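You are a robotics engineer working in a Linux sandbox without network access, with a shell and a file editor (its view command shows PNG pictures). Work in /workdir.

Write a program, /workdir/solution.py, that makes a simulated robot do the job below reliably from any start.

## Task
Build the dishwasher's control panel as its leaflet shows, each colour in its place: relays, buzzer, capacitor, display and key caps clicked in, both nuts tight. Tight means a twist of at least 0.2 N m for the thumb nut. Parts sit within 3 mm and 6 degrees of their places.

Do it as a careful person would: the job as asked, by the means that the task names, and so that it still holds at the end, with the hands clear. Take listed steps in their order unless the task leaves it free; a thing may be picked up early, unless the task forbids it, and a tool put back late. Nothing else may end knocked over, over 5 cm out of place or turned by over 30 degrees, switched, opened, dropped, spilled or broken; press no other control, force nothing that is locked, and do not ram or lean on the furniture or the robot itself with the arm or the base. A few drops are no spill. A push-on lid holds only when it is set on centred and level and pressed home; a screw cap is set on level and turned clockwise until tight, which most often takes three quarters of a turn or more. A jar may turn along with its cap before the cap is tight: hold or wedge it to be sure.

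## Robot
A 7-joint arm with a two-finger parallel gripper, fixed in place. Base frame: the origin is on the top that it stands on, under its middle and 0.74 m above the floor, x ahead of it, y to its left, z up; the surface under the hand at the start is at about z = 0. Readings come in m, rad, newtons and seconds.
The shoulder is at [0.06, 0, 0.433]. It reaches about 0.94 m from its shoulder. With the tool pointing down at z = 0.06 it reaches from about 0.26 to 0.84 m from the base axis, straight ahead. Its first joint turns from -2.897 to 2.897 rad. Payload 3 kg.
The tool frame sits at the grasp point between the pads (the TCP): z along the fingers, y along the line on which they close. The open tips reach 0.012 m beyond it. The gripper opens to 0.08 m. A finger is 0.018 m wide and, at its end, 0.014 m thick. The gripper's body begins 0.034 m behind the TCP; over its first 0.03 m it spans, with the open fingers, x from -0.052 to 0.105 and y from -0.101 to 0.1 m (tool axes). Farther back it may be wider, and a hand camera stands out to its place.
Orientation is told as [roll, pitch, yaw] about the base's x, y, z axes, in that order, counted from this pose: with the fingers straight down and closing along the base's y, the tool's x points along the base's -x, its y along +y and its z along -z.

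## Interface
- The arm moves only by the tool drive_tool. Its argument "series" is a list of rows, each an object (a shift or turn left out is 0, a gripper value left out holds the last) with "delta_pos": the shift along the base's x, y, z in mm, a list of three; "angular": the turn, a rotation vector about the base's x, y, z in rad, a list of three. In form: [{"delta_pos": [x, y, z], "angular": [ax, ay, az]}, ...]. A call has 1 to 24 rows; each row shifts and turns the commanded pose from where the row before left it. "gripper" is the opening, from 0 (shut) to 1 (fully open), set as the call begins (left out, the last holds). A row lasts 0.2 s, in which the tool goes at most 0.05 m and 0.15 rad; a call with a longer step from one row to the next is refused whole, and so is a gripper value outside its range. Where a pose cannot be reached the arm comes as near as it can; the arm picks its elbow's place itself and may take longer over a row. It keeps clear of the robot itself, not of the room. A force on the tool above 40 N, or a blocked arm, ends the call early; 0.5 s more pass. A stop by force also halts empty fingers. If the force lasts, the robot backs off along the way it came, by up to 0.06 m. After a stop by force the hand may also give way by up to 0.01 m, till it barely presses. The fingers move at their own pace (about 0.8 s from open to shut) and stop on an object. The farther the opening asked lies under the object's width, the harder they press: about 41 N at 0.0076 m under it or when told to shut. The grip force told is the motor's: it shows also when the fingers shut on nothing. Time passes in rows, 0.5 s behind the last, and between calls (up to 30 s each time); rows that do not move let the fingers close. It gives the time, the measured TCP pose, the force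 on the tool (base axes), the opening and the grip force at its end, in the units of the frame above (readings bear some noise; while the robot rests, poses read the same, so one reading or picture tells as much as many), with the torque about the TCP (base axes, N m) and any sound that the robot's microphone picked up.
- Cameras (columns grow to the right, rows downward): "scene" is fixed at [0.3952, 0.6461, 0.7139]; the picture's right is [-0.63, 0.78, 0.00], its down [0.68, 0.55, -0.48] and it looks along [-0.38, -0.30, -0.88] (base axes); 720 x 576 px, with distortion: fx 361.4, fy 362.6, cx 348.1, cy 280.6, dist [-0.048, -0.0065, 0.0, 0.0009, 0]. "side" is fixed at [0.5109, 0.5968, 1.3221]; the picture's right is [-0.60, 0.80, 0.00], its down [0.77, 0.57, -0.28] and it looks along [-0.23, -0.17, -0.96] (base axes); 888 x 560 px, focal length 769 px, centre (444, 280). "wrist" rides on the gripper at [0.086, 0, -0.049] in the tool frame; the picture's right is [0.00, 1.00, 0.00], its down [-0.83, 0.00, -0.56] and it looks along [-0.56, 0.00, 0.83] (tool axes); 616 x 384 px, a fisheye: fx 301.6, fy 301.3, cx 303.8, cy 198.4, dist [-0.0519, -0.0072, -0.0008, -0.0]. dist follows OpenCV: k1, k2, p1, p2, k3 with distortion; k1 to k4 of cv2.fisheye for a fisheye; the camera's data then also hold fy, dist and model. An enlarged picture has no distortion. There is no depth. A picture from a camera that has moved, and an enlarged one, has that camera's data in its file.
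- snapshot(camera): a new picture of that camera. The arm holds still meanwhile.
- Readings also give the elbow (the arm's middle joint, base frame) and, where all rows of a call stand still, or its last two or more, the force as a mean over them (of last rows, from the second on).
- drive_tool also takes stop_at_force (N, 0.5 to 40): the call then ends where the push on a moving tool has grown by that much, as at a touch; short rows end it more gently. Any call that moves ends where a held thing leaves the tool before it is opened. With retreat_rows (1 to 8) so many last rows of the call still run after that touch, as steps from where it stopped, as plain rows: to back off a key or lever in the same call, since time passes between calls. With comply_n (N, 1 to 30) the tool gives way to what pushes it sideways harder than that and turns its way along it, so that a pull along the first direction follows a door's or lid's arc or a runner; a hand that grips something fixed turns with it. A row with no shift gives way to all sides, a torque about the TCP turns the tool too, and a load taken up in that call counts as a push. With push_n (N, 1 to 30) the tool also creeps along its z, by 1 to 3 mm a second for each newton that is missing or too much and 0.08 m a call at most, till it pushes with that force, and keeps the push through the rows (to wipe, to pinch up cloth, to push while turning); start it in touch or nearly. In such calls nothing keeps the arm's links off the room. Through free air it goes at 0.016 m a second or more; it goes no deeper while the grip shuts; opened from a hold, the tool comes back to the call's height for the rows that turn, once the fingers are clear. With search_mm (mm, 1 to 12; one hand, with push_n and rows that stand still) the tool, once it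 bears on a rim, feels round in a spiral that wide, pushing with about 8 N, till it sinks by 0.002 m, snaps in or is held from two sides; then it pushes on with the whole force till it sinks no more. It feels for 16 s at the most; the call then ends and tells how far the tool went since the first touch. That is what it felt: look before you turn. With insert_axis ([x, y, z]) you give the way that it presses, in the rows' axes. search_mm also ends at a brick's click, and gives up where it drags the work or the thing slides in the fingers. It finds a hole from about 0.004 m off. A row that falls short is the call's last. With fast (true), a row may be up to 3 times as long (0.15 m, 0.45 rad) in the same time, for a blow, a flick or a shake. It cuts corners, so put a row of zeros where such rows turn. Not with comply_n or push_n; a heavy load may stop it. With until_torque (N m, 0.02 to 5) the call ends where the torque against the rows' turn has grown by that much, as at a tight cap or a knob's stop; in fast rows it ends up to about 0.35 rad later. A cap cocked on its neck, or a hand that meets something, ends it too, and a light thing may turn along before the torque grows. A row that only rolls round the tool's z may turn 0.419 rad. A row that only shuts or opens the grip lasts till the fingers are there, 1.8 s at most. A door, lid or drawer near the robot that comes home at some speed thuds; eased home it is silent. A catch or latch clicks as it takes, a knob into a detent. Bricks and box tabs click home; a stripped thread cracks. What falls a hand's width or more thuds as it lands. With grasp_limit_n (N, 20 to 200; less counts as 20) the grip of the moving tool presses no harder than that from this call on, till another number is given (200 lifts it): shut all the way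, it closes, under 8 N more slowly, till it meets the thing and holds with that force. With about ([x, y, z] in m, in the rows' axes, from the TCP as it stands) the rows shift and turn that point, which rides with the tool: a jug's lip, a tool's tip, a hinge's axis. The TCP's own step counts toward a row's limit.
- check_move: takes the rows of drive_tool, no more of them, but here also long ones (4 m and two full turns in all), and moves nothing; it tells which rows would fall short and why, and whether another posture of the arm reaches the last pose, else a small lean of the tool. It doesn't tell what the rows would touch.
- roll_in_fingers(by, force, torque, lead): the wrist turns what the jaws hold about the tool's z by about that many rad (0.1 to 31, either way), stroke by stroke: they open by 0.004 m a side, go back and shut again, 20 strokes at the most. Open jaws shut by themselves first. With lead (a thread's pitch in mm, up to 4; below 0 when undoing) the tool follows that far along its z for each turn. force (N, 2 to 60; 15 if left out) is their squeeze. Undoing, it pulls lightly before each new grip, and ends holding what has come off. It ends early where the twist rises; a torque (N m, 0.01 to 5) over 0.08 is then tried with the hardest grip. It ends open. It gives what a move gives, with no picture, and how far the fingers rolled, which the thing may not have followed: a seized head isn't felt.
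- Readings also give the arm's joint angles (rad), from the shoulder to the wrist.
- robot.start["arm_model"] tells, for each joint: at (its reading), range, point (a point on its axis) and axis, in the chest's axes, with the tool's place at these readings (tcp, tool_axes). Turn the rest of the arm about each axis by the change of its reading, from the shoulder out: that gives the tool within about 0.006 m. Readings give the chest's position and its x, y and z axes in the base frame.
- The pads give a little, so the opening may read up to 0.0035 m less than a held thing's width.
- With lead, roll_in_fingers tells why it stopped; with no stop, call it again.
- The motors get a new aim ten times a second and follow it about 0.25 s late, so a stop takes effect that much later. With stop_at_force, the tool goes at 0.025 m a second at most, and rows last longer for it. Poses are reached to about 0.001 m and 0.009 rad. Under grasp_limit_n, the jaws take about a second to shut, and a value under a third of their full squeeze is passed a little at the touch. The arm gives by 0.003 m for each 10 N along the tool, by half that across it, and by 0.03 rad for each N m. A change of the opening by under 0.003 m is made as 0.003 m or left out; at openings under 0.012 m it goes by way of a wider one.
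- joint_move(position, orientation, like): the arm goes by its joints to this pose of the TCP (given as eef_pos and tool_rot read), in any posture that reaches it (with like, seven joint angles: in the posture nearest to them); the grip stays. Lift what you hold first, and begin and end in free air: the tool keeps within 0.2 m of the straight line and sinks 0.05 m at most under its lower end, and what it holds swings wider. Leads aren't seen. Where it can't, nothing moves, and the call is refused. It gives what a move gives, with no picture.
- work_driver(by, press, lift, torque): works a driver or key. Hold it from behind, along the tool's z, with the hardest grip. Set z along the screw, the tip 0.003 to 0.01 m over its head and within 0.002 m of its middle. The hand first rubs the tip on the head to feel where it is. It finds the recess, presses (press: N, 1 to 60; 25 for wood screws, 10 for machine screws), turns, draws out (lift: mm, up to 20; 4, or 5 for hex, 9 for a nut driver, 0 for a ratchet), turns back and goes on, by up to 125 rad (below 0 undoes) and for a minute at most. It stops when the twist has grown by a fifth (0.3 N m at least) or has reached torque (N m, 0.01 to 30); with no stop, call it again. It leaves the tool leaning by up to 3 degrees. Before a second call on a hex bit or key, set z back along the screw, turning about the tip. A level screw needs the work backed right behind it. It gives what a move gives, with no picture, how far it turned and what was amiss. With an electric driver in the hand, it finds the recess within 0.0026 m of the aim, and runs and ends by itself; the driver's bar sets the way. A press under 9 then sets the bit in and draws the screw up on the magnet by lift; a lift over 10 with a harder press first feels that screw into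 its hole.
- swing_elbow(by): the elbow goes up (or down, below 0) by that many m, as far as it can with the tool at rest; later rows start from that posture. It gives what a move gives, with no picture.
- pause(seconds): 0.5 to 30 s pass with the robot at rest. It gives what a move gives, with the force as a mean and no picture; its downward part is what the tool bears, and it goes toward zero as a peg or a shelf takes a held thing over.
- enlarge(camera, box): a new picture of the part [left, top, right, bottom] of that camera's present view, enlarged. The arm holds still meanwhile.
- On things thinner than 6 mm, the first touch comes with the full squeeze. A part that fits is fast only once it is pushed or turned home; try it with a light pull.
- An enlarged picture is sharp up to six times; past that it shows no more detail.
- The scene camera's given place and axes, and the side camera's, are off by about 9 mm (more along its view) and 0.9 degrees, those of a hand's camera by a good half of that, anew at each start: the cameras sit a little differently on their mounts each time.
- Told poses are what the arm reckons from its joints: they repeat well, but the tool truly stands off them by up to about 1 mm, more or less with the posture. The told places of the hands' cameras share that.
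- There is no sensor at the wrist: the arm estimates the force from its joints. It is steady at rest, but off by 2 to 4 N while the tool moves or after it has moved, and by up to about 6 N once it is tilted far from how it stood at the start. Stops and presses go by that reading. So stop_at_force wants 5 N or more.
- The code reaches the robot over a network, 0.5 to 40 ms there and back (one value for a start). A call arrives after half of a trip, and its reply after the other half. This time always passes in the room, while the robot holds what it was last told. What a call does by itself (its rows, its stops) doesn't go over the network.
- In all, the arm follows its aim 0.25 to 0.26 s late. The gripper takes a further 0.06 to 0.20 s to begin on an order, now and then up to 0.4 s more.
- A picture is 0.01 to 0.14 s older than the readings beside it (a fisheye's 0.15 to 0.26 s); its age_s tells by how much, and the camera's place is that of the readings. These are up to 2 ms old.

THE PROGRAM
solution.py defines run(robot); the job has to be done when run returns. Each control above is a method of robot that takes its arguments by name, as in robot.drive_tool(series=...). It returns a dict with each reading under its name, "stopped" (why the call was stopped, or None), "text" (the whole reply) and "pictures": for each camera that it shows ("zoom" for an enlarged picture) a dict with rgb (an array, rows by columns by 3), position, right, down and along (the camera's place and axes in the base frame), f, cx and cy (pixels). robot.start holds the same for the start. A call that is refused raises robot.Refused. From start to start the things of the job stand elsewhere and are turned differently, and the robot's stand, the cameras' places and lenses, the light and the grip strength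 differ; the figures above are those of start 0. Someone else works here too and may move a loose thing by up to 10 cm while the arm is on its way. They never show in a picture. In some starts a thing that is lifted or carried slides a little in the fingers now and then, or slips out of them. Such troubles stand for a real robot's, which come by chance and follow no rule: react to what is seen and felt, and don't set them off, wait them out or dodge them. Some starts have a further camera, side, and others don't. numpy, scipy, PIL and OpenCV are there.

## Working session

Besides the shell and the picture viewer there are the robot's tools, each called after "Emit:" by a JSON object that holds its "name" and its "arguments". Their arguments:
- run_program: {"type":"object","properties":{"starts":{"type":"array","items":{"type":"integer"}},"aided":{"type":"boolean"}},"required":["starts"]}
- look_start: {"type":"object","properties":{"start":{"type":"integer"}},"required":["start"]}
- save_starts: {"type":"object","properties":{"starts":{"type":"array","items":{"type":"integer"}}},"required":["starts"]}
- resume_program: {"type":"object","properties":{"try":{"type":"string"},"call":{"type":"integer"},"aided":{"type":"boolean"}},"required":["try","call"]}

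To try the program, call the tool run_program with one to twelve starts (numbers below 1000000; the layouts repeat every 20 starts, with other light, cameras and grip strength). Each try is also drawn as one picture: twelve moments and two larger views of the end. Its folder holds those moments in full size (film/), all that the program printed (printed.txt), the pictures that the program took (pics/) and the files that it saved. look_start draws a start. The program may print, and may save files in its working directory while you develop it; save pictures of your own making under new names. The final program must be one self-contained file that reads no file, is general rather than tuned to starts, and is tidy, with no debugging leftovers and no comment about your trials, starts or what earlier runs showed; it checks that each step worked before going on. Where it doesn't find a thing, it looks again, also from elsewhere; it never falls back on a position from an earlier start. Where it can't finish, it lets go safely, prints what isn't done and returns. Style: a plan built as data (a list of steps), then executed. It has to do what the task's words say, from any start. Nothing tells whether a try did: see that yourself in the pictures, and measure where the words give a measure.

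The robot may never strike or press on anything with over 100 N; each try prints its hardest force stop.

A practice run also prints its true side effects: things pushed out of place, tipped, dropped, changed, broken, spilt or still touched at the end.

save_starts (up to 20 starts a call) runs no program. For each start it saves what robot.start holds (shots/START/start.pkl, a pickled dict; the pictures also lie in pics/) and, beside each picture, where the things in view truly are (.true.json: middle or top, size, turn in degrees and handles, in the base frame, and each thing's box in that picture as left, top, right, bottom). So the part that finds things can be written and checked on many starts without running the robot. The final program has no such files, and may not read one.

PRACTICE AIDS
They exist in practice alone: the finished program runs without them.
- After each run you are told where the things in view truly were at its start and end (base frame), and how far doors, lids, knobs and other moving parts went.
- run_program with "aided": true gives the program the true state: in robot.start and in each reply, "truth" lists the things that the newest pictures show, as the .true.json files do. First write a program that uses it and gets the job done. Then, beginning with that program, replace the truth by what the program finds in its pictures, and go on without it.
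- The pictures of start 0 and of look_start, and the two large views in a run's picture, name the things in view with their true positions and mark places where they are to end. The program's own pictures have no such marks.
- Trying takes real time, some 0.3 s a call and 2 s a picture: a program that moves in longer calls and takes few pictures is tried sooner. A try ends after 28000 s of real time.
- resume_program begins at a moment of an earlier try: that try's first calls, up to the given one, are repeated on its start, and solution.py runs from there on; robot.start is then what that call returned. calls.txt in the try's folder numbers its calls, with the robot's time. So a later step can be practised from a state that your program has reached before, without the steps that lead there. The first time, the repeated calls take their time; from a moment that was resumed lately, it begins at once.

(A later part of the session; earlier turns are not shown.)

```bash
cd /workdir && cat src/e_view.py src/h_scene.py src/d_arm.py dev/data.py
```

```text
# ---------------------------------------------------------------- pictures and outline fitting

COLOUR_BINS = (24, 50, 50)


def camera_pose(picture):
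    pose = shift(*picture['position'])
    u, _, vt = np.linalg.svd(np.array([picture['right'], picture['down'], picture['along']]).T)
    pose[:3, :3] = u @ vt
    return pose


def to_pixels(local, picture):
    """Pixel places of points that are given in the camera's axes."""
    flat = local[..., :2] / np.maximum(local[..., 2:], 1e-4)
    if picture.get('model') == 'fisheye':
        aside = norm(local[..., :2])[..., None] + 1e-12
        angle = np.minimum(np.arctan2(aside, local[..., 2:]), 1.5)
        flat = local[..., :2] / aside * angle * np.polyval([*picture['dist'][::-1], 1], angle ** 2)
    return flat * [picture['f'], picture.get('fy', picture['f'])] + [picture['cx'] - 0.5, picture['cy'] - 0.5]


def sample(image, pixels):
    pixels = pixels.astype(np.float32).clip(-1e4, 1e4)
    return cv2.remap(image, pixels[..., 0], pixels[..., 1], cv2.INTER_LINEAR, borderMode=cv2.BORDER_REPLICATE)


def shades(colours):
    """Brightness, redness and blueness on a log scale."""
    red, green, blue = np.moveaxis(np.log(colours + 6), -1, 0)
    return np.stack([(red + green + blue) / 3, red - green, blue - green], -1)


def colour_bins(colours):
    cells = ((shades(colours) - [1.8, -2, -2]) / [0.16, 0.08, 0.08]).astype(int)
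    return np.ravel_multi_index(np.moveaxis(cells, -1, 0), COLOUR_BINS, 'clip')


def colour_counts(colours):
    bins = colour_bins(colours).ravel()
    counts = np.bincount(bins, minlength=np.prod(COLOUR_BINS)) / len(bins)
    return gaussian_filter(counts.reshape(COLOUR_BINS), 0.9, truncate=3).ravel()


class View:
    """A picture of the hand camera, with the boxes that may hide things in it."""

    def __init__(self, picture, tool, gap, correction):
        self.picture, self.tool, self.gap, self.screens = picture, tool, gap, NOTHING
        self.image = cv2.GaussianBlur(picture['rgb'].astype(np.float32), (0, 0), 0.9)
        self.lens = inverse(tool) @ camera_pose(picture)
        self.correct(correction)

    def correct(self, correction):
        self.camera = self.tool @ correction @ self.lens
        self.eye = self.camera[:3, 3]

    def project(self, points):
        return to_pixels((points - self.eye) @ self.camera[:3, :3], self.picture)

    def within(self, pixels, rim=3):
        size = np.array(self.image.shape[1::-1])
        return ((pixels > rim) & (pixels < size - rim) & (norm(pixels - size / 2) < 0.48 * size[0] * (
            1 if 'model' in self.picture else 2))[..., None]).all(-1)

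    def sees(self, points):
        return self.within(self.project(points)) & ~self.screens.hide(points, self.eye, -1.5 * MM)

    def focus(self):
        """The point of the table in the middle of the picture."""
        return self.eye - self.camera[:3, Z] * self.eye[Z] / self.camera[Z, Z]

    def table_shade(self, table):
        """The table's shade with the brightness that it has in this picture."""
        every = shades(self.image[::8, ::8]).reshape(-1, 3)
        alike = every[(norm(every[:, 1:] - table[1:]) < 0.06) & (abs(every[:, 0] - table[0]) < 0.9), 0]
        return np.r_[np.median(alike) if len(alike) > 200 else table[0], table[1:]]

    def scale(self, point):
        """Pixels for each metre at this point."""
        return self.picture['f'] / max((point - self.eye) @ self.camera[:3, Z], 0.03)


def ring(x, y, radius, z, count=24):
    """Points and tangents on a level circle; sizes in mm."""
    a = np.arange(count) * 2 * np.pi / count
    return np.c_[(x + radius * np.cos(a)) * MM, (y + radius * np.sin(a)) * MM, 0 * a + z * MM,
                 -np.sin(a), np.cos(a), 0 * a]


def frame(x, y, length, width, z, spacing=5):
    """Points and tangents on a level rectangle; sizes in mm."""
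    corners = np.array([(x + a * length / 2, y + b * width / 2, z) for a, b in ((-1, -1), (1, -1), (1, 1), (-1, 1))])
    edges = []
    for a, b in zip(corners, np.roll(corners, -1, 0)):
        span = norm(b - a)
        shares = np.linspace(2, span - 2, int(span / spacing) + 2)[:, None] / span
        edges.append(np.c_[(a + (b - a) * shares) * MM, 0 * shares + (b - a) / span])
    return np.vstack(edges)


@dataclass
class Trace:
    """A shape's outline in one view: body points, their pixels and the normals there."""
    view: View
    points: np.ndarray
    pixels: np.ndarray
    normals: np.ndarray
    offsets: np.ndarray = None
    scores: np.ndarray = None

    def scan(self, image, reach):
        """The image along each normal, averaged a little along the outline."""
        self.offsets = np.arange(-reach, reach + 1.0)
        lines = self.pixels[:, None] + self.normals[:, None] * self.offsets[:, None]
        along = self.normals[:, None, ::-1] * [1.5, -1.5]
        return (sample(image, lines - along) + sample(image, lines) + sample(image, lines + along)) / 3

    def moved(self, pose):
        return ((self.view.project(carry(pose, self.points)) - self.pixels) * self.normals).sum(-1)

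    def peaks(self, spread):
        """The offset and the score of the best peak near each point."""
        s = self.scores
        peak = np.pad((s[:, 1:-1] >= s[:, 2:]) & (s[:, 1:-1] > s[:, :-2]), ((0, 0), (1, 1)))
        k = np.argmax(s * peak * np.exp(-0.5 * (self.offsets / spread) ** 2), 1).clip(1, s.shape[1] - 2)
        i = np.arange(len(s))
        a, b, c = s[i, k - 1], s[i, k], s[i, k + 1]
        return self.offsets[k] + (0.5 * (a - c) / np.minimum(a - 2 * b + c, -1e-6)).clip(-1, 1), b * peak[i, k]


def blur_rows(rows, sigma):
    return cv2.GaussianBlur(rows, (2 * int(3 * sigma) + 3, 1), sigma, borderType=cv2.BORDER_REPLICATE)


@dataclass
class Drawing:
    """A large thing, known in pictures by its edges."""
    boxes: Boxes
    edges: np.ndarray

    def trace(self, view, pose, reach):
        world = carry(pose, self.edges[:, :3])
        seen = view.sees(world) & ~self.boxes.at(pose).hide(world, view.eye)
        if seen.sum() < 8:
            return None
        pixels = view.project(world[seen])
        along = view.project(world[seen] + self.edges[seen, 3:] @ pose[:3, :3].T * 1e-4) - pixels
        trace = Trace(view, self.edges[seen, :3], pixels, along[:, ::-1] * [1, -1] / norm(along)[:, None])
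        pixel_reach = reach * view.scale(world[seen].mean(0))
        slope = norm(np.gradient(trace.scan(view.image, int(pixel_reach) + 4), axis=1))
        trace.scores = blur_rows(slope / (slope + 5), max(pixel_reach / 8, 0.6))
        return trace


@dataclass
class Solid:
    """A small convex thing of one colour, known in pictures by its silhouette."""
    boxes: Boxes
    hull: np.ndarray

    def filling(self, view, pose):
        """The colours seen at points spread through the thing."""
        chance = np.random.default_rng(0)
        mixed = np.einsum('nk,nki->ni', chance.dirichlet([0.5] * 3, 400), chance.choice(self.hull, (400, 3)))
        points = carry(pose, 0.85 * mixed)
        return sample(view.image, view.project(points)[None])[0, view.sees(points)]

    def trace(self, view, pose, reach):
        pixels = view.project(carry(pose, self.hull)).astype(np.float32)
        order = cv2.convexHull(pixels, returnPoints=False)[:, 0]
        order = np.r_[order, order[0]]
        sides = np.diff(pixels[order], axis=0)
        run = np.r_[0, np.cumsum(norm(sides))]
        marks = np.linspace(0, run[-1], 80, endpoint=False)
        points = np.stack([np.interp(marks, run, v) for v in self.hull[order].T], 1)
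        along = sides[np.searchsorted(run, marks, 'right') - 1]
        seen = view.sees(carry(pose, points))
        inside = self.filling(view, pose)
        if seen.sum() < 8 or len(inside) < 20:
            return None
        normals = along[:, ::-1] * [1, -1] / norm(along)[:, None]
        trace = Trace(view, points[seen], view.project(carry(pose, points[seen])), normals[seen])
        scale = view.scale(pose[:3, 3])
        wide = trace.scan(view.image, int(9 * MM * scale))
        own, other = colour_counts(inside), colour_counts(wide[:, trace.offsets > 1.5 * MM * scale])
        lines = trace.scan(view.image, int(1.5 * reach * scale) + 7)
        likeness = (own / (own + other + 1e-6))[colour_bins(lines)]
        sigma = max(reach * scale / 4, 2.5)
        leaving = np.maximum(-np.gradient(blur_rows(likeness, sigma), axis=1) * sigma * 2.5, 0)
        slope = norm(np.gradient(lines ** 2, axis=1))
        sharp = blur_rows(slope / (slope + 300), sigma / 4) ** 2
        trace.scores = np.sqrt(leaving) * sharp / (sharp.max(1, keepdims=True) + 0.02)
        return trace


def slopes(function, count):
    """The value of a function at zero and its derivatives there."""
    value = function(np.zeros(count))
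    return value, np.stack([(function(step) - value) / 1e-5 for step in 1e-5 * np.eye(count)], 1)


def robust_step(misses, jacobian, weights, spread, prior, drift):
    """The change of the unknowns that explains most of the misses and keeps near what was expected."""
    step = np.zeros(len(prior))
    for width in spread * np.array([2, 1.4, 1, 0.7, 0.5, 0.5]):
        w = weights / (1 + ((misses - jacobian @ step) / width) ** 2)
        step = np.linalg.solve(jacobian.T @ (jacobian * w[:, None]) + np.diag(prior ** -2.0),
                               jacobian.T @ (w * misses) - drift / prior ** 2)
    return step


def fit(shape, views, pose, play, reach, axes=np.eye(4)):
    """Moves a shape till its outline lies on the pictures; gives the pose and how well it matches, 0 to 1.

    play is how far the pose may be off, as shifts along and turns about the given axes.
    """
    play = np.maximum(play, 1e-6)
    pivot = shift(*pose[:3, 3]) @ shift(*-axes[:3, 3]) @ axes
    placed = lambda six: pivot @ nudge(six) @ inverse(pivot) @ pose
    chance = np.random.default_rng(0)
    total, spread = np.zeros(6), play
    finest = max(0.8 * MM, 2 / max(view.scale(pose[:3, 3]) for view in views))
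    for stage in [reach, *(r for r in reach * 0.5 ** np.arange(6) if r > finest), finest, finest]:
        traces = [t for t in (shape.trace(view, placed(total), stage) for view in views) if t]
        if not traces:
            return pose, 0.0
        jacobian = slopes(lambda six: np.concatenate([t.moved(placed(total + six)) for t in traces]), 6)[1]
        pixel_stage = stage * traces[0].view.scale(pose[:3, 3])
        if stage > finest:
            steps = chance.normal(size=(1500, 6)) * spread * chance.choice([0.3, 1.0], (1500, 1))
            moves = np.split(steps @ jacobian.T, np.cumsum([len(t.points) for t in traces]), 1)
            score = sum(t.scores[np.arange(len(t.points)), np.rint(m - t.offsets[0]).astype(int).clip(
                0, len(t.offsets) - 1)].sum(1) for t, m in zip(traces, moves)) / len(jacobian)
            total = total + steps[np.argmax(score - 0.004 * (((total + steps) / play) ** 2).sum(1))]
            spread = spread * 0.6
        else:
            misses, weights = np.concatenate([t.peaks(pixel_stage) for t in traces], 1)
            total = total + robust_step(misses, jacobian, weights, pixel_stage / 2, play, total)
    return placed(total), float(np.mean(np.exp(-(2 * misses / pixel_stage) ** 2) * np.minimum(weights / 0.35, 1)))


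# ---------------------------------------------------------------- what lies where

@dataclass(eq=False)
class Part:
    name: str
    kind: Kind
    colour: str
    seat: np.ndarray
    pose: np.ndarray = None
    last_place: np.ndarray = None
    mounted: bool = False

    def lose(self):
        self.pose, self.last_place = None, self.pose[:3, 3] * [1, 1, 0]

    def boxes(self):
        return NOTHING if self.pose is None else self.kind.shape.boxes.at(self.pose)


class Scene:
    """The housing, the room and the parts, as far as they have been seen."""

    def __init__(self, parts):
        self.parts = parts
        self.panel = None
        self.leaflet = None
        self.table_shade = None

    def room(self):
        if self.panel is None:
            return STAND
        room = STAND + (HOUSING.boxes + WALLS + OTHER_WORK).at(self.panel)
        if self.leaflet is None:
            return room + LEAFLET.boxes.grown(0.035).at(self.panel @ LEAFLET_PLACE)
        return room + LEAFLET.boxes.grown(0.004).at(self.leaflet)

    def obstacles(self, *without):
        return sum((part.boxes().grown(1.5 * MM * (not part.mounted)) for part in self.parts if part not in without),
                   self.room())

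    def loose(self):
        return [part for part in self.parts if not part.mounted]

    def open_spots(self, part, count=6):
        """Places on the table with much room round them and within easy reach."""
        spots = carry(self.panel, grid(np.arange(-460, 461, 20), np.arange(-180, 301, 20), 10))
        room = self.obstacles(part).distance(spots).min(1)
        reach = norm(spots[:, :2] - SHOULDER[:2])
        away = norm(spots - part.pose[:3, 3])
        merit = np.minimum(room, 0.13) - 0.6 * np.maximum(abs(reach - 0.46) - 0.08, 0) - 0.08 * away
        merit[room < norm(part.kind.points).max() + 0.01] = -np.inf
        chosen = []
        while len(chosen) < count and np.isfinite(merit.max()):
            chosen.append(spots[np.argmax(merit)])
            merit[norm(spots - chosen[-1]) < 0.07] = -np.inf
        return np.reshape(chosen, (-1, 3))


# ---------------------------------------------------------------- moving the arm

def rows_along(poses):
    rows = []
    for a, b in zip(poses, poses[1:]):
        step, spin = between(a, b)
        rows.append({'delta_pos': (step / MM).tolist(), 'angular': spin.tolist()})
    return rows


def still(count):
    return [{'delta_pos': [0.0, 0.0, 0.0]}] * count


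class Arm:
    """The robot's controls in terms of poses, with the commanded pose kept as `aim`."""

    def __init__(self, robot):
        self.robot = robot
        self.read(robot.start)
        self.aim = self.pose

    def read(self, reply):
        roll, pitch, yaw = reply['tool_rot']
        self.pose = shift(*reply['eef_pos']) @ turn(Z, yaw) @ turn(Y, pitch) @ turn(X, roll) @ DOWN
        self.q = np.array(reply['joint angles'])
        self.gap = reply['finger_gap']
        self.force = np.array(reply['ft_force'])
        self.stopped = reply['stopped'] or ''
        self.text = reply['text']

    def call(self, control, **arguments):
        try:
            reply = getattr(self.robot, control)(**arguments)
        except self.robot.Refused as refusal:
            raise Blocked(f'{control} was refused: {refusal}') from None
        if 'eef_pos' in reply:
            self.read(reply)
        return reply

    def swing(self, q):
        """Goes by the joints to the posture q."""
        goal = tool_pose(q)
        angles = Rotation.from_matrix((goal @ DOWN)[:3, :3]).as_euler('xyz')
        self.call('joint_move', position=goal[:3, 3].tolist(), orientation=angles.tolist(), like=q.tolist())
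        self.aim = self.pose if self.stopped else goal

    def rows_to(self, goal, step):
        way, spin = between(self.aim, goal)
        count = int(np.clip(np.ceil(norm(way) / step), 1, 20))
        count = max(count, int(np.ceil(max(norm(way) / 0.045, norm(spin) / 0.135))))
        return rows_along(blend(self.aim, goal, np.linspace(0, 1, count + 1)))

    def slide(self, goal, step=0.02, **options):
        """Goes straight to the goal; tells whether it went the whole way."""
        self.call('drive_tool', series=self.rows_to(goal, step), **options)
        self.aim = self.pose if self.stopped else goal
        return not self.stopped

    def can_slide(self, *goals):
        rows = rows_along([self.aim, *goals])
        return 'fall short' not in self.call('check_move', series=rows)['text']

    def jaws(self, opening, **options):
        self.call('drive_tool', series=still(1), gripper=float(np.clip(opening / 0.08, 0, 1)), **options)
import pickle,glob,time,sys
sys.path.insert(0,'/workdir/dev'); from mv import tile; from truth import truth
np.set_printoptions(precision=2,suppress=True,linewidth=170)
CAL=pickle.load(open('/workdir/dev/cal.pkl','rb'))
def kind_of(n):
    for k,s in (('relay',RELAY),('display',DISPLAY),('key cap',KEY_CAP),('buzzer',BUZZER),('capacitor',CAPACITOR),('nut',NUT),('board',BOARD),('fascia',FASCIA)):
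        if k in n: return s
def colour_of(n):
    return {'display':'black','round':'black','brown':'red','thumb':'yellow','circuit':'green','panel':'white'}.get(n.split()[0],n.split()[0])
def true_pose(t):
    s=kind_of(t['name']); P=shift(*t['centre'][:2])@turn(Z,t['yaw']*DEG)
    return s.grounded(P@turn(X,np.pi/2*bool(t['tilt'])))
def load(d,names=('calz','surveyz')):
    P,C,m=CAL[d]
    return P,[View(p,T,.08,C) for n,T,q,p in pickle.load(open(d+'/views.pkl','rb')) if n in names],[t for t in truth(int(d.split('start')[-1])) if kind_of(t['name'])]
def draw(im,v,shape,pose,c=(255,0,255)):
    if isinstance(shape,Solid): cv2.polylines(im,[np.rint(cv2.convexHull(v.project(carry(pose,shape.hull)).astype(np.float32))*16).astype(np.int32)],True,c,1,cv2.LINE_AA,4)
    else:
        for p in v.project(carry(pose,shape.edges[:,:3])): cv2.circle(im,np.rint(p.clip(-999,9999)).astype(int).tolist(),1,c,-1)
def note_view(f):
    d=pickle.load(open(f,'rb')); v=View(d['picture'],d['tool'],d['gap'],d['correction']); v.screens=Boxes(*d['screens']); return d,v
def kind_named(n): return kind_of(n) 
```

```bash
cd /workdir && cat src/k_work.py src/z_main.py
```

```text
# ---------------------------------------------------------------- handling parts

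TOUCH = 8.0
SNAP_FORCE = 30.0
THREAD_PITCH = 1.25
NUT_TORQUE = 0.35


class Fitter(Worker):
    """Takes parts, turns them upright and mounts them."""

    def refit(self, part):
        """Trues the poses of a lying part and its neighbours by a close picture; tells whether it lies as was thought."""
        old, view = part.pose, self.picture()
        seen = self.find_small([view], 0.11, np.r_[old[:2, 3], 0])
        if not part.kind.small:
            pose, match = fit(part.kind.shape, [self.screens(view, part)], old, [0.004, 0.004, 0.0003, 0, 0, 0.02], 0.008)
            part.score = match
            if match > 0.45:
                part.pose, seen = pose, [part]
        note('refit', part.name, part.score if part in seen else 0, between(old, part.pose), view=view, shapes=[(part.kind.shape, part.pose)])
        if part not in seen:
            part.lose()
            return False
        way, spin = between(old, part.pose)
        return norm(way) < 0.008 and norm(spin) < 0.2

    def reach(self, stance):
        self.travel(stance.q)
        if not self.arm.can_slide(stance.tool):
            self.planner.barred.append(stance.tool)
            raise Trouble('the arm cannot go down there')

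    def take(self, part, move):
        """Grips the part as planned and lifts it; tells False if the part was not as expected."""
        self.arm.jaws(move.width + JAW_PLAY + 0.003)
        self.reach(move.pick)
        if not self.refit(part):
            return False
        tool = part.pose @ move.grasp
        hover = shift(*(move.pick.hover - move.pick.tool)[:3, 3]) @ tool
        obstacles = self.scene.obstacles(*[part] * part.kind.small) + TABLE
        for play in (0.012, 0.008, JAW_PLAY):
            gap = hand(move.width + play).clearance(blend(hover, tool, np.linspace(0, 1, 6)), obstacles).min()
            if gap > LEAST_GAP:
                break
        if gap < 0:
            return False
        self.arm.jaws(move.width + play)
        self.slide(hover)
        self.way_out = hover
        if not self.slide(tool, 0.003, stop_at_force=TOUCH) and norm(between(self.arm.pose, tool)[0]) > 0.002:
            self.planner.barred.append(tool)
            part.lose()
            raise Trouble(f'the hand met something on its way to the {part.name}')
        self.arm.jaws(0)
        note('grip', part.name, self.arm.gap, move.width, between(tool, self.arm.pose))
        if self.arm.gap < move.width - 0.0025 and not move.square:
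            twist = wrap(heading(tool, Y) - heading(levelled(part.pose)), np.pi / 2)
            part.pose = shift(*part.pose[:3, 3]) @ turn(Z, twist) @ shift(*-part.pose[:3, 3]) @ part.pose
        if abs(self.arm.gap + 0.001 - np.ptp(carry(inverse(tool) @ part.pose, part.kind.held_points)[:, Y])) > 0.0028:
            part.lose()
            raise Trouble(f'the grip on the {part.name} is not as planned')
        self.held, self.width, self.lie = part, self.arm.gap, part.pose
        self.grasp = inverse(part.pose) @ self.arm.pose @ shift(y=-(inverse(tool) @ self.arm.pose)[Y, 3])
        self.slide(hover, 0.005)
        self.way_out = None
        return True

    def see_grasp(self, view):
        """Trues the pose of the held part in the fingers."""
        part, old = self.held, self.held.pose
        play = [0.003, 0.0005, 0.003, 0.005, 0.08, 0.005] if part.kind.small else [0.003, 0.0005, 0.002, 0.005, 0.03, 0.01]
        pivot = shift(*(self.arm.pose[:3, 3] - old[:3, 3]))
        pose, match = fit(part.kind.shape, [self.screens(view, part)], old, play, 0.006, self.arm.pose)
        note('in hand', part.name, match, between(inverse(self.grasp), inverse(self.arm.pose) @ pose), view=view,
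             shapes=[(part.kind.shape, pose)])
        if match > 0.45:
            part.pose, self.grasp = pose, inverse(pose) @ self.arm.pose

    def let_go(self, pose):
        """Opens the fingers a little and leaves the held part at this pose."""
        part, self.held = self.held, None
        part.pose = pose
        self.arm.jaws(self.arm.gap + JAW_PLAY + 0.001)
        self.back_off()

    def back_off(self):
        if self.way_out is not None:
            way_out, self.way_out = self.way_out, None
            self.slide(way_out, 0.006)

    def set_down(self, place):
        """Carries the held part to a stance on the table and leaves it there."""
        part = self.held
        self.reach(place)
        view = self.picture()
        self.see_grasp(view)
        self.find_small([view], 0.11, place.tool[:3, 3] * [1, 1, 0])
        landed = part.kind.grounded(place.tool @ inverse(self.grasp))
        if self.body().clearance(place.tool[None], self.scene.obstacles(part))[0] < 0:
            raise Trouble(f'the spot for the {part.name} is taken')
        self.way_out = place.hover
        self.slide(shift(z=-0.001) @ landed @ self.grasp, 0.002, stop_at_force=TOUCH)
        note('set down', part.name, self.arm.stopped[:20], between(landed, part.pose), round(np.arccos(abs(part.pose[Z, :3]).max()) / DEG))
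        if part.pose[Z, 3] > landed[Z, 3] + 0.006:
            self.planner.barred.append(place.tool)
            raise Trouble(f'the {part.name} met something on its way down')
        self.let_go(settled(part.kind, part.pose))

    def shift_part(self, part, move):
        if self.take(part, move):
            self.set_down(move.place)

    def rake(self, part, stance, opening, stroke):
        self.arm.jaws(opening)
        self.reach(stance)
        old = part.pose
        if not self.refit(part):
            return
        tool = part.pose @ inverse(old) @ stance.tool
        self.way_out = stance.hover
        if not self.slide(tool, 0.003, stop_at_force=TOUCH):
            self.planner.barred.append(tool)
            raise Trouble(f'the fingers found no room behind the {part.name}')
        self.slide(shift(*stroke) @ tool, 0.004, stop_at_force=15)
        part.pose = shift(*(self.arm.pose - tool)[:3, 3]) @ part.pose
        self.way_out = shift(*(stance.hover - stance.tool)[:3, 3] - 0.003 * stroke / norm(stroke)) @ self.arm.pose
        self.back_off()
        part.lose()

    def make_way(self, part, plan):
        """Does one thing toward a grip that suits the part's seat."""
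        planner = self.planner
        lying = part.pose[Z, Z] < 0.9
        move = lying and planner.to_stand(part) or part.kind.small and planner.aside(part)
        if move:
            return self.shift_part(part, move)
        near = sorted((other for other in self.scene.loose() if other is not part and other.pose is not None),
                      key=lambda other: part.boxes().distance(other.pose[:3, 3]).min())[:4]
        for count in range(1, len(near) + 1):
            if plan(near[:count]) or part.kind.small and planner.aside(part, near[:count]):
                move = planner.aside(near[count - 1])
                if move:
                    return self.shift_part(near[count - 1], move)
        old, chosen = part.pose, None
        for rake in planner.rakes(part):
            chosen, part.pose = rake, shift(*0.8 * rake[2]) @ old
            works = plan(near) or planner.aside(part, near)
            part.pose = old
            if works:
                break
        if chosen is None:
            raise Trouble(f'there is no way to take the {part.name}')
        swept = shift(*np.outer(np.linspace(0, 1, 6), chosen[2]).T)
        for other in near:
            move = part.boxes().clearance(swept, other.boxes()).min() < 0.002 and planner.aside(other)
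            if move:
                return self.shift_part(other, move)
        return self.rake(part, *chosen)

    def bring(self, part, lifts, rises):
        """Takes the part and holds it over its seat; gives the transfer."""
        plan = lambda without=(): self.planner.to_seat(part, lifts, rises, without)
        for _ in range(8):
            if part.pose is None:
                self.locate(part)
            move = plan()
            if move is None:
                self.make_way(part, plan)
            elif self.take(part, move):
                self.reach(move.place)
                return move
        raise Trouble(f'the {part.name} could not be brought to its seat')

    def line_up(self, part, move, base):
        """The tool pose that puts the held part at its seat, from a picture of it and of what it goes on."""
        view = self.picture()
        self.see_grasp(view)
        shape = base.kind.shape if base else HOUSING
        pose = base.pose if base else self.scene.panel
        view.screens = hand(view.gap)[:9].at(view.tool) + STAND + part.boxes() + sum(
            (other.boxes() for other in self.scene.parts if other.mounted and other is not base and other.pose[Z, 3] > pose[Z, 3]), NOTHING)
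        seen, match = fit(shape, [view], pose, [0.001, 0.001, 0.0005, 0, 0, 0.002], 0.002, pose)
        note('target', part.name, match, between(pose, seen), view=view, shapes=[(shape, seen)])
        seat = shift(z=-(move.goal - self.scene.panel @ part.seat)[Z, 3]) @ move.goal
        if match > 0.5:
            seat = seen @ inverse(base.seat if base else np.eye(4)) @ inverse(self.scene.panel) @ seat
        return seat

    def feel_in(self, force, search=3):
        """Pushes the held part down, feeling round for its seat; tells whether it clicked."""
        self.arm.call('drive_tool', series=still(3), push_n=force, search_mm=search, insert_axis=[0, 0, -1])
        self.arm.aim = self.arm.pose
        note('feel', self.arm.text)
        self.check_grip()
        return 'snap' in self.arm.text

    def lower_onto_studs(self, part):
        entry = STUD_TOP * MM - part.seat[Z, 3] - (0.024 if part.kind is FASCIA else 0)
        move = self.bring(part, (0, 0.003), (STUD_TOP * MM - part.seat[Z, 3] + 0.01,))
        seat = self.line_up(part, move, None)
        tool = seat @ self.grasp
        back = shift(*self.scene.panel[:3, Y] * 0.008)
        self.slide(shift(z=(move.place.hover - move.place.tool)[Z, 3]) @ tool)
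        self.way_out = self.arm.aim
        self.slide(shift(z=entry + 0.003) @ tool, 0.003, stop_at_force=TOUCH)
        note('low', self.arm.stopped[:20], between(seat, part.pose))
        self.slide(shift(z=(move.goal - seat)[Z, 3] - 0.001) @ tool, 0.002, stop_at_force=TOUCH)
        note('down', self.arm.stopped[:20], between(seat, part.pose), self.arm.force)
        if part.pose[Z, 3] - seat[Z, 3] > 0.005:
            self.feel_in(10)
            note('down', between(seat, part.pose))
        self.let_go(seat)
        self.check_seat(part)

    def check_seat(self, part):
        view = self.screens(self.picture(), part)
        pose, match = fit(part.kind.shape, [view], part.pose, [0.001, 0.001, 0.003, 0.01, 0.01, 0.005], 0.004, self.scene.panel)
        note('seated', part.name, match, between(self.scene.panel @ part.seat, pose), view=view, shapes=[(part.kind.shape, pose)])
        part.mounted = True
        if not part.kind.small:
            part.pose = pose

    def base(self):
        return [part for part in self.scene.parts if part.mounted and not part.kind.small][-1]

    def click_in(self, part):
        entry = 0.019 if part.kind is KEY_CAP else 0.007
        move = self.bring(part, (0, 0.004, 0.008) if part.kind is KEY_CAP else (0,), (0.035, 0.022))
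        lift = (move.goal - self.scene.panel @ part.seat)[Z, 3]
        seat = self.line_up(part, move, self.base())
        tool = seat @ self.grasp
        self.slide(shift(z=(move.place.hover - move.goal @ move.grasp)[Z, 3] + lift) @ tool)
        self.way_out = self.arm.aim
        self.slide(shift(z=max(lift, 0.0)) @ tool, 0.002, stop_at_force=TOUCH)
        note('down', lift, self.arm.stopped[:20], between(seat, part.pose), self.arm.force, 'snap' in self.arm.text)
        clicked = 'snap' in self.arm.text
        if not clicked and (lift < 0.001 or part.pose[Z, 3] - seat[Z, 3] > entry - 0.003):
            clicked = self.feel_in(SNAP_FORCE)
            note('down', between(seat, part.pose))
        self.let_go(seat)
        if not clicked:
            self.press(part)
        self.check_seat(part)

    def press(self, part):
        top = carry(part.pose, part.kind.points)[:, Z].max()
        yaws, tilts = (v.ravel() for v in np.meshgrid(np.arange(12) * np.pi / 6, TILTS[:7]))
        edges = shift(9 * MM * np.sign(tilts), 0, -TIP)
        tools = shift(*part.pose[:2, 3], top) @ turn(Z, heading(self.scene.panel) + yaws) @ turn(Y, tilts) @ DOWN @ edges
        self.planner.postures = {}
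        stance = self.planner.best_stance(tools, 3 * abs(tilts) + abs(np.sin(yaws)), hand(0), self.scene.obstacles(part),
                                          lambda tool: np.outer((0.03, 0.022), UP))
        if stance is None:
            raise Trouble(f'the {part.name} cannot be pressed')
        self.arm.jaws(0)
        self.reach(stance)
        self.way_out = stance.hover
        self.slide(stance.tool, 0.002, stop_at_force=TOUCH)
        note('touch', self.arm.stopped[:20], between(stance.tool, self.arm.pose), 'snap' in self.arm.text)
        self.arm.call('drive_tool', series=still(15), push_n=SNAP_FORCE)
        self.arm.aim = self.arm.pose
        note('press', self.arm.text, between(stance.tool, self.arm.pose))
        self.back_off()

    def screw_on(self, part):
        move = self.bring(part, (0,), (0.035, 0.022))
        seat = self.line_up(part, move, self.base())
        tool = seat @ self.grasp
        self.slide(shift(z=0.02) @ tool)
        self.way_out = shift(z=0.035) @ tool
        self.slide(tool, 0.002, stop_at_force=TOUCH)
        note('down', self.arm.stopped[:20], between(seat, part.pose), self.arm.force)
        self.feel_in(10)
        note('down', between(seat, part.pose))
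        self.held = None
        for _ in range(3):
            self.arm.call('roll_in_fingers', by=20, force=20, torque=NUT_TORQUE, lead=THREAD_PITCH)
            note('roll', self.arm.text, between(tool, self.arm.pose))
            if 'tight' in self.arm.text or 'twist' in self.arm.text:
                break
        self.arm.aim = self.arm.pose
        self.way_out = shift(z=0.03) @ self.arm.pose
        self.back_off()
        part.pose = seat
        self.check_seat(part)

    def recover(self):
        """Gets the hand free, and puts down what it holds."""
        if self.way_out is not None and not self.held:
            self.arm.jaws(max(self.arm.gap, 0.0) + JAW_PLAY)
        self.back_off()
        if self.held:
            place = self.planner.unloading(self.held, self.grasp, self.width, self.lie)
            if place is None:
                raise Trouble(f'there is no spot for the {self.held.name}')
            self.set_down(place)


# ---------------------------------------------------------------- the job

def seat(x, y, z):
    return shift(x * MM, y * MM, z * MM)


PLAN = [
    (Fitter.lower_onto_studs, 'circuit board', BOARD, 'green', seat(0, 0, 18)),
    *((Fitter.click_in, f'{colour} relay', RELAY, colour, seat(*place, 31))
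      for colour, place in zip(('black', 'blue', 'orange'), RELAYS)),
    (Fitter.click_in, 'buzzer', BUZZER, 'black', seat(46, 21, 28.5)),
    (Fitter.click_in, 'capacitor', CAPACITOR, 'red', seat(83, 21, 31)),
    (Fitter.click_in, 'display', DISPLAY, 'black', seat(-72, -22, 32.5)),
    (Fitter.lower_onto_studs, 'fascia', FASCIA, 'white', seat(0, 0, 24)),
    *((Fitter.screw_on, f'{side} nut', NUT, 'yellow', seat(*place, 58.5)) for side, place in zip(('left', 'right'), STUDS)),
    *((Fitter.click_in, f'{colour} key cap', KEY_CAP, colour, seat(*place, 46.5))
      for colour, place in zip(('red', 'white', 'yellow', 'purple', 'green'), KEYS)),
]
ATTEMPTS = 5


def attempt(fitter, action, *arguments):
    """Tries an action till it works; tells whether it did."""
    for _ in range(ATTEMPTS):
        try:
            fitter.recover()
            action(fitter, *arguments)
            return True
        except Trouble as trouble:
            print(f'Trouble: {trouble}.')
    return False


def run(robot):
    parts = [Part(*step[1:]) for step in PLAN]
    fitter = Fitter(robot, parts)
    start_notes(fitter)
    if attempt(fitter, Fitter.survey):
        after_survey(fitter)
        for (action, *_), part in zip(PLAN, parts):
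            if not attempt(fitter, action, part):
                break
    missing = [part.name for part in parts if not part.mounted]
    print('Not mounted: ' + ', '.join(missing) if missing else 'The control panel is built.')
```

```bash
cd /workdir && cat src/i_plan.py src/b_kin.py src/c_route.py
```

```text
# ---------------------------------------------------------------- planning grips

LEAST_GAP = 1.2 * MM
JAW_PLAY = 5 * MM
TILTS = np.array([0, 10, -10, 20, -20, -28, 30, 40, 45, 50]) * DEG
PAD = grid(np.arange(-8, 9, 2), np.arange(-7, 12, 2), 0)[:, [X, Z, Y]]
UP = np.array([0.0, 0.0, 1.0])


@dataclass
class Stance:
    """A tool pose at the work, the pose from which the tool goes straight there, and the posture at that."""
    cost: float
    tool: np.ndarray
    hover: np.ndarray
    q: np.ndarray


@dataclass
class Transfer:
    """A grip of some width, as the tool's pose in the part's axes, with where it is taken and let go."""
    grasp: np.ndarray
    width: float
    square: bool
    pick: Stance
    place: Stance

    @property
    def goal(self):
        return self.place.tool @ inverse(self.grasp)


def levelled(pose):
    """The pose with its axes renamed so that z is the one that points most upward."""
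    up = np.argmax(abs(pose[Z, :3]))
    x, z = pose[:3, (up + 1) % 3], pose[:3, up] * np.sign(pose[Z, up])
    renamed = pose.copy()
    renamed[:3, :3] = np.array([x, np.cross(z, x), z]).T
    return renamed


def settled(kind, pose):
    """The pose in which a part comes to rest that is let go on the table at this pose."""
    flat = levelled(pose)
    return kind.grounded(shift(*pose[:3, 3]) @ turn(Z, heading(flat)) @ inverse(flat) @ pose)


def outward(point):
    return np.r_[point[:2] - SHOULDER[:2], 0] / norm(point[:2] - SHOULDER[:2])


def grasps(part, askew):
    """Tool poses at which the pads hold the part, with their widths and costs; askew allows a rough grip."""
    kind, grip = part.kind, part.kind.grip.at(part.pose)
    base = levelled(grip.poses[0])
    standing = kind.round and upright(part.pose)
    points = carry(inverse(base) @ part.pose, kind.held_points)
    top = carry(inverse(base), grip.corners()[0])[:, Z].max()
    tools, widths, costs = [], [], []
    for yaw in np.arange(0, 360, 30 if standing else 22.5 if askew else 90):
        length, width, _ = np.ptp(carry(turn(Z, -yaw * DEG), points), axis=0)
        if width > 0.06:
            continue
        along = np.arange(-5, 6) * max(length / 14, 2.5 * MM)
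        along, height, tilt = (v.ravel() for v in np.meshgrid(along, top + np.arange(-8, 13, 1.5) * MM, TILTS))
        tool = base @ turn(Z, yaw * DEG) @ shift(along, 0, height) @ turn(Y, tilt) @ DOWN
        pads = carry(inverse(grip.poses[0]) @ tool, PAD)
        touch = (abs(pads) < grip.halves[0]).all(-1)
        area = touch.sum(1)
        aside = norm((pads * touch[..., None]).sum(1)[:, :2]) / np.maximum(area, 1)
        good = (area >= (8 if kind.round else 18)) & (aside < (1 * MM if kind.round else 0.3 * length))
        tools.append(tool[good])
        widths.append(np.full(good.sum(), width))
        costs.append((1.2 * abs(tilt) + 1.5 * (1 - area / max(area.max(), 1)) + 3 * aside / length + abs(along) * 10
                      + (0 if standing else 1.5 * bool(yaw % 90)))[good])
    return np.concatenate(tools), np.concatenate(widths), np.concatenate(costs)


def crowding(gaps):
    return np.where(gaps > LEAST_GAP, 1.5 * np.maximum(1 - gaps / 0.007, 0) ** 2, np.inf)


class Planner:
    """Finds grips and postures that suit both ends of a move."""

    def __init__(self, scene, arm):
        self.scene, self.arm = scene, arm
        self.barred = []
        self.postures = {}

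    def is_barred(self, tool):
        return any(norm(way) < 0.015 and norm(spin) < 0.15 for way, spin in (between(tool, bad) for bad in self.barred))

    def stance(self, tool, body, obstacles, ways):
        """The first of the ways by which the body gets to this pose, as a stance, or None."""
        key = (*np.rint(tool[:3, 3] / 0.015), *np.rint(tool[:3, :2] * 20).ravel())
        for rank, way in enumerate(ways):
            hover = shift(*way) @ tool
            if (self.postures.get((rank, *key), True) and not self.is_barred(tool) and not self.is_barred(hover)
                    and body.clearance(blend(hover, tool, np.arange(6) / 6), obstacles, 0.003).min() > LEAST_GAP):
                found = self.postures[(rank, *key)] = best_posture([hover, tool], obstacles, self.arm.q)
                if found:
                    return Stance(found[0] + 0.1 * rank, tool, hover, found[1][0])
        return None

    def best_stance(self, tools, costs, body, obstacles, ways, limit=np.inf):
        """The cheapest stance at one of the tool poses; ways gives the ways for a pose."""
        costs = costs + crowding(body.clearance(tools, obstacles, 0.007))
        best = None
        for k in np.argsort(costs)[:40]:
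            if not costs[k] + 0.6 < limit:
                break
            found = self.stance(tools[k], body, obstacles, ways(tools[k]))
            if found and found.cost + costs[k] < limit:
                found.cost = limit = found.cost + costs[k]
                best = found
        return best

    @staticmethod
    def ways_in(tool):
        back, out = -tool[:3, Z], outward(tool[:3, 3])
        return [0.035 * UP, 0.035 * back, 0.025 * (UP + out), 0.018 * UP, 0.02 * back, 0.012 * UP + 0.025 * out]

    def transfer(self, part, goals, goal_costs, ways=None, askew=False, without=()):
        """The cheapest way to take the part to one of the goals in one grip, or None."""
        self.postures = {}
        obstacles = self.scene.obstacles(part, *without) + TABLE
        around = obstacles if part.kind.small else obstacles + part.boxes()
        tools, widths, costs = grasps(part, askew)
        crowded = np.zeros(len(tools))
        for width in np.unique(widths):
            crowded[widths == width] = crowding(hand(width + JAW_PLAY).clearance(tools[widths == width], around, 0.007))
        best, limit, tried = None, np.inf, 0
        for k in np.argsort(costs + crowded):
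            if not costs[k] + crowded[k] + 1.5 < limit or tried > (12 if best else 150):
                break
            body, grasp = hand(widths[k] + JAW_PLAY), inverse(part.pose) @ tools[k]
            places = goals @ grasp
            able = places[:, Z, Z] < -0.45
            able[able] = body.clearance(places[able], obstacles, 0.002) > LEAST_GAP
            if not able.any():
                continue
            known = len(self.postures)
            pick = self.stance(tools[k], body, around, self.ways_in(tools[k]))
            if pick:
                spent = costs[k] + crowded[k] + pick.cost
                place = self.best_stance(places[able], goal_costs[able], body, obstacles, ways or self.ways_in, limit - spent)
                if place:
                    best, limit = Transfer(grasp, widths[k], not askew, pick, place), spent + place.cost
            tried += bool(best) or len(self.postures) > known
        return best

    def to_seat(self, part, lifts, rises, without=()):
        """A transfer that ends at the part's seat, or by one of the lifts short of it."""
        if part.pose[Z, Z] < 0.9:
            return None
        spins = turn(Z, np.arange(part.kind.spins) * 2 * np.pi / part.kind.spins)
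        goals = np.concatenate([self.scene.panel @ part.seat @ shift(z=lift) @ spins for lift in lifts])
        costs = np.repeat(0.5 * np.arange(len(lifts)), len(spins))
        return self.transfer(part, goals, costs, lambda tool: np.outer(rises, UP), without=without)

    def table_goals(self, part, lies, lie_costs):
        """Poses and costs for the part on the open spots, turned as in one of the lies, at any heading."""
        goals, costs = [], []
        for rank, spot in enumerate(self.scene.open_spots(part)):
            for lie, cost in zip(lies, lie_costs):
                poses = turn(Z, np.arange(12) * np.pi / 6) @ shift(*-lie[:3, 3]) @ lie
                goals += list(part.kind.grounded(shift(*spot) @ poses))
                costs += [0.15 * rank + cost] * len(poses)
        return np.reshape(goals, (-1, 4, 4)), np.array(costs)

    def unloading(self, part, grasp, width, lie):
        """A stance at which the held part can be put down, turned as in the lie."""
        self.postures = {}
        goals, costs = self.table_goals(part, [lie], [0.0])
        return self.best_stance(goals @ grasp, costs, hand(width + JAW_PLAY), self.scene.obstacles(part) + TABLE, self.ways_in)

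    def to_stand(self, part, without=()):
        """A transfer that stands the part up, or gives it a quarter turn if it lies on its head."""
        level = levelled(part.pose)
        lies, costs = [], []
        for axis, sign, short in itertools.product((X, Y), (1, -1), (2, 7, 13)):
            rolled = lambda angle: level @ turn(axis, sign * angle * DEG) @ inverse(level) @ part.pose
            top = rolled(90)[Z, Z]
            if top > 0.9 or top < -0.9 and part.kind.mark is None or upright(part.pose):
                lies.append(rolled(90 - short))
                costs.append(0.08 * short)
        return self.transfer(part, *self.table_goals(part, lies, costs), without=without)

    def aside(self, part, without=()):
        """A transfer that only moves the part to where there is room."""
        return self.transfer(part, *self.table_goals(part, [part.pose], [0.0]), askew=part.kind.small, without=without)

    def rakes(self, part):
        """Ways to draw the part along the table with the fingertips behind it: stance, opening and stroke."""
        grip = part.kind.grip.at(part.pose)
        base = levelled(grip.poses[0])
        points = carry(part.pose, part.kind.held_points)
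        others = self.scene.obstacles(part) + TABLE
        for yaw in np.arange(4) * np.pi / 2:
            face = base @ turn(Z, yaw)
            local = carry(inverse(face), points)
            if face[:3, X] @ outward(face[:3, 3]) < 0.3:
                continue
            opening = float(np.clip(np.ptp(local[:, Y]) - 0.04, 0, 0.03))
            body, tools, costs = hand(opening), [], []
            for flip, tilt, depth in itertools.product((0, np.pi), TILTS, (0.009, 0.006)):
                lean = turn(Z, flip) @ turn(Y, tilt) @ DOWN
                corners = carry(lean, grid((-9, 9), (12, 12 - 1.3 * depth / MM), 0)[:, [X, Z, Y]])
                tools.append(face @ shift(local[:, X].min() - corners[:, X].max() - 0.004, 0,
                                          local[:, Z].max() - corners[:, Z].min() - depth) @ lean)
                costs.append(abs(tilt) - 150 * depth + 1.5)
            self.postures = {}
            start = self.best_stance(np.array(tools), np.array(costs), body, others + part.boxes(), self.ways_in)
            for length, slant in itertools.product((0.04, 0.06, 0.08, 0.11), (0, 0.35, -0.35)) if start else ():
                stroke = (face @ turn(Z, slant))[:3, X] * length
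                moves = shift(*np.outer(np.linspace(0.2, 1, 5), stroke).T)
                if (part.boxes().clearance(moves, self.scene.room()).min() > 0
                        and body.clearance(moves @ start.tool, self.scene.room()).min() > LEAST_GAP
                        and follow(start.q, moves[-1] @ start.tool) is not None):
                    yield start, opening, stroke


# ---------------------------------------------------------------- the robot's body

SHOULDER = np.array([0.06, 0.0, 0.433])
UPPER_ARM = np.array([0.0825, 0.0, 0.316])
FOREARM = np.array([-0.0825, 0.0, 0.384])
WRIST = np.array([-0.088, 0.0, 0.207])
JOINT_RANGE = np.array([[-2.862, 2.862], [-1.727, 1.727], [-2.862, 2.862], [0.105, 3.036],
                        [-2.862, 2.862], [-0.575, 3.124], [-3.647, 2.076]])


def link_poses(q):
    """Poses of the upper arm, the forearm, the wrist and the tool at the joint angles q."""
    q = np.moveaxis(q, -1, 0)
    upper = shift(*SHOULDER) @ turn(Z, q[0]) @ turn(Y, q[1]) @ turn(Z, q[2])
    fore = upper @ shift(*UPPER_ARM) @ turn(Y, q[3]) @ shift(*FOREARM) @ turn(Z, q[4])
    wrist = fore @ turn(Y, q[5])
    return upper, fore, wrist, wrist @ shift(*WRIST) @ turn(Z, q[6])


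def tool_pose(q):
    return link_poses(q)[3]


def joint_room(q):
    return np.minimum(q - JOINT_RANGE[:, 0], JOINT_RANGE[:, 1] - q)


def postures_for(tool, spacing=4 * DEG):
    """All sets of joint angles that put the tool at this pose, sampled along the last joint."""
    q7 = np.arange(*JOINT_RANGE[6], spacing)
    wrist = tool @ turn(Z, -q7) @ shift(*-WRIST)
    span = wrist[:, :3, 3] - SHOULDER
    a, b = norm(UPPER_ARM), norm(FOREARM)
    bend = (norm(span) ** 2 - a * a - b * b) / (2 * a * b)
    q4 = (np.arctan2(UPPER_ARM[X], UPPER_ARM[Z]) - np.arctan2(FOREARM[X], FOREARM[Z])
          + np.arccos(bend.clip(-1, 1)))
    u = turn(Y, -q4)[:, :3, :3] @ UPPER_ARM + FOREARM
    w = np.einsum('nij,ni->nj', wrist[:, :3, :3], span)
    sine = -w[:, Y] / (u[:, X] + 1e-12)
    good = (abs(bend) < 1) & (abs(sine) < 1)
    q7, wrist, q4, u, w, first = (v[good] for v in (q7, wrist, q4, u, w, np.arcsin(sine.clip(-1, 1))))
    found = []
    for q5 in (first, wrap(np.pi - first)):
        q6 = wrap(np.arctan2(u[:, X] * np.cos(q5), u[:, Z]) - np.arctan2(w[:, X], w[:, Z]))
        r = wrist @ turn(Y, -q6) @ turn(Z, -q5) @ turn(Y, -q4)
        for s in (1, -1):
            found.append(np.c_[np.arctan2(s * r[:, 1, 2], s * r[:, 0, 2]), s * np.arccos(r[:, 2, 2].clip(-1, 1)),
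                               np.arctan2(s * r[:, 2, 1], -s * r[:, 2, 0]), q4, q5, q6, q7])
    found = np.concatenate(found)
    return found[joint_room(found).min(1) > 0]


def column(x, y, radius, z0, z1):
    """An upright cylinder as four crossed boxes; sizes in mm."""
    slat = Boxes.spanning((-radius, radius, -0.42 * radius, 0.42 * radius, z0, z1))
    return sum((slat.at(shift(x * MM, y * MM) @ turn(Z, k * np.pi / 4)) for k in range(4)), NOTHING)


STAND = (Boxes.spanning((-200, 146, -129, 213, 73, 100), (-95, 80, -95, 95, 100, 125), (-95, 60, -60, 60, 100, 200))
         + column(0, 0, 110, 0, 73) + column(60, 0, 71, 100, 200) + column(60, 0, 60, 200, 380)
         + column(-164, 169, 32, 100, 1200))
ARM_BALLS = [np.array(balls) * MM for balls in (
    [(0, 0, 150, 58), (10, 0, 220, 60), (60, 50, 290, 60), (82, 60, 316, 60), (82, -60, 316, 60)],
    [(0, -30, -340, 60), (0, 0, -280, 60), (0, 0, -220, 58), (0, 55, -180, 42), (0, 85, -130, 30),
     (0, 90, -80, 32), (0, 75, 0, 55)],
    [(0, 0, 0, 55), (-88, 0, -42, 48), (-88, 0, 10, 50), (-88, 0, 60, 48)])]
HUB_BALLS = np.array([(0, 70, 0, 60), (0, -70, 0, 60), (0, 0, 0, 58), (0, -30, -70, 58)]) * MM
PALM = (Boxes.spanning((-21, 21, -102, 102, -42, -34), (-26, 26, -102, 102, -60, -42), (-32, 32, -103, 103, -112, -60),
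                       (-52, -21, -19, 19, -84, -42), (26, 90, -12, 12, -98, -62), (-80, -40, -25, 25, -140, -110))
        + Boxes.spanning((-15, 15, -21, 21, -15, 16)).at(shift(0.0977, 0, -0.0645) @ turn(Y, -0.597)))
TIP = 12 * MM


def hand(opening):
    half = opening / 2 / MM
    finger = Boxes.spanning((-9, 9, half, half + 14, -8, 12), (-10, 10, half + 2, half + 20, -20, -8),
                            (-10.5, 10.5, half + 4, half + 26, -34, -20))
    return finger + finger.at(turn(Z, np.pi)) + PALM


def arm_clearance(q, obstacles):
    """For each posture the least gap between the arm's links and the obstacles or the shoulder."""
    centres = np.concatenate([carry(pose, balls[:, :3]) for pose, balls in zip(link_poses(q), ARM_BALLS)], 1)
    radii = np.concatenate(ARM_BALLS)[:, 3]
    hub = carry(shift(*SHOULDER) @ turn(Z, q[:, 0]), HUB_BALLS[:, :3])
    to_hub = norm(centres[:, -8:, None] - hub[:, None]) - radii[-8:, None] - HUB_BALLS[:, 3]
    return np.minimum((obstacles.distance(centres).min(2) - radii).min(1), to_hub.min((1, 2)))


# ---------------------------------------------------------------- postures and routes

JOINT_WEIGHTS = np.array([1.0, 1.0, 1.0, 1.0, 0.7, 0.6, 0.3])
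LINK_GAP = 4 * MM
TABLE = Boxes.spanning((-2000, 2000, -2000, 2000, -100, 0))


def posture_costs(q, obstacles, near):
    """Low for postures with the elbow up, room in each joint and air round the links."""
    upper = link_poses(q)[0]
    elbow = carry(upper, UPPER_ARM[None])[:, 0] - SHOULDER
    gap = arm_clearance(q, obstacles[obstacles.corners()[..., Z].max(1) > 0.07] + TABLE)
    cost = ((np.maximum(1 - joint_room(q) / 0.25, 0) ** 2).sum(1) * 3 + 4 * abs(upper[:, Z, Y]) ** 2
            + 3 * np.maximum(1 - gap / 0.04, 0) ** 2 + 4 * np.maximum(0.15 - elbow[:, Z], 0)
            + 0.25 * norm((q - near) * JOINT_WEIGHTS) + 0.3 * abs(q[:, 2]))
    return np.where((gap > LINK_GAP) & (joint_room(q).min(1) > 0.025) & (q[:, 1] > -1.0), cost, np.inf)


def follow(q, tool):
    """The posture that the arm comes to when its tool goes straight from posture q to this pose."""
    start = tool_pose(q)
    way, spin = between(start, tool)
    count = int(max(norm(way) / 0.03, norm(spin) / 0.2)) + 1
    for goal in [*blend(start, tool, np.arange(1, count + 1) / count), tool, tool]:
        poses = tool_pose(np.vstack([q, q + 1e-5 * np.eye(7)]))
        spins = poses[1:, :3, :3] @ poses[0, :3, :3].T
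        jacobian = np.c_[poses[1:, :3, 3] - poses[0, :3, 3], spins[:, [2, 0, 1], [1, 2, 0]]].T / 1e-5
        weights = np.clip(joint_room(q) / 0.2, 0.1, 1)
        q = q + weights * np.linalg.lstsq(jacobian * weights, np.concatenate(between(poses[0], goal)), 1e-3)[0]
    reached = norm(np.concatenate(between(tool_pose(q), tool))) < 5e-4
    return q if reached and joint_room(q).min() > 0.015 else None


def best_posture(poses, obstacles, near):
    """Cost and postures for a run of tool poses that the arm can go through, or None."""
    q = postures_for(poses[0])
    if not len(q):
        return None
    costs = posture_costs(q, obstacles, near)
    for _ in range(3):
        k = np.argmin(costs)
        if np.isinf(costs[k]):
            break
        run = [q[k]]
        while run[-1] is not None and len(run) < len(poses):
            run.append(follow(run[-1], poses[len(run)]))
        if run[-1] is not None:
            cost = posture_costs(np.array(run), obstacles, near).max()
            if np.isfinite(cost):
                return cost, run
        costs[norm(q - q[k]) < 0.7] = np.inf
    return None


def route(start, goal, body, obstacles, margin=0.015):
    """Postures to go through, so that the links and the body on the tool keep clear."""
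    obstacles = obstacles + TABLE
    ends = body.clearance(tool_pose(np.array([start, goal])), obstacles)
    link_ends = arm_clearance(np.array([start, goal]), obstacles)

    def free(a, b):
        q = np.linspace(a, b, int(norm((b - a) * JOINT_WEIGHTS) / 0.025) + 3)
        away = np.array([norm((q - end) * JOINT_WEIGHTS) for end in (start, goal)])
        wanted = np.minimum((ends[:, None] - 1.5 * MM + 0.03 * away).min(0), margin)
        return ((body.clearance(tool_pose(q), obstacles) >= wanted).all()
                and arm_clearance(q[::2], obstacles).min() >= min(link_ends.min() - 2 * MM, margin))

    def raised(q, rise, outward):
        tool = tool_pose(q)
        way = (tool[:2, 3] - SHOULDER[:2]) / norm(tool[:2, 3] - SHOULDER[:2])
        lifted = follow(q, shift(*way * outward, rise) @ tool)
        return [lifted] if lifted is not None and free(q, lifted) else []

    if free(start, goal):
        return [goal]
    firsts, lasts = [start], [goal]
    for rise, outward in ((0.04, 0), (0.04, 0.05), (0.1, 0), (0.1, 0.08), (0, -0.06), (0.1, -0.08), (0.18, 0.03)):
        firsts += raised(start, rise, outward)
        lasts += raised(goal, rise, outward)
    pairs = sorted(itertools.product(firsts, lasts), key=lambda p: norm(p[0] - start) + norm(p[1] - goal))
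    chance = np.random.default_rng(0)
    for attempt in range(300):
        a, b = pairs[attempt % len(pairs)]
        middle = (a + b) / 2 + chance.normal(size=7) * (0.1 + attempt / 300) * (attempt >= len(pairs))
        if joint_room(middle).min() > 0.05 and free(a, middle) and free(middle, b):
            stops = [a, b] if attempt < len(pairs) else [a, middle, b]
            return [q for q in stops if q is not start and q is not goal] + [goal]
    return None
```

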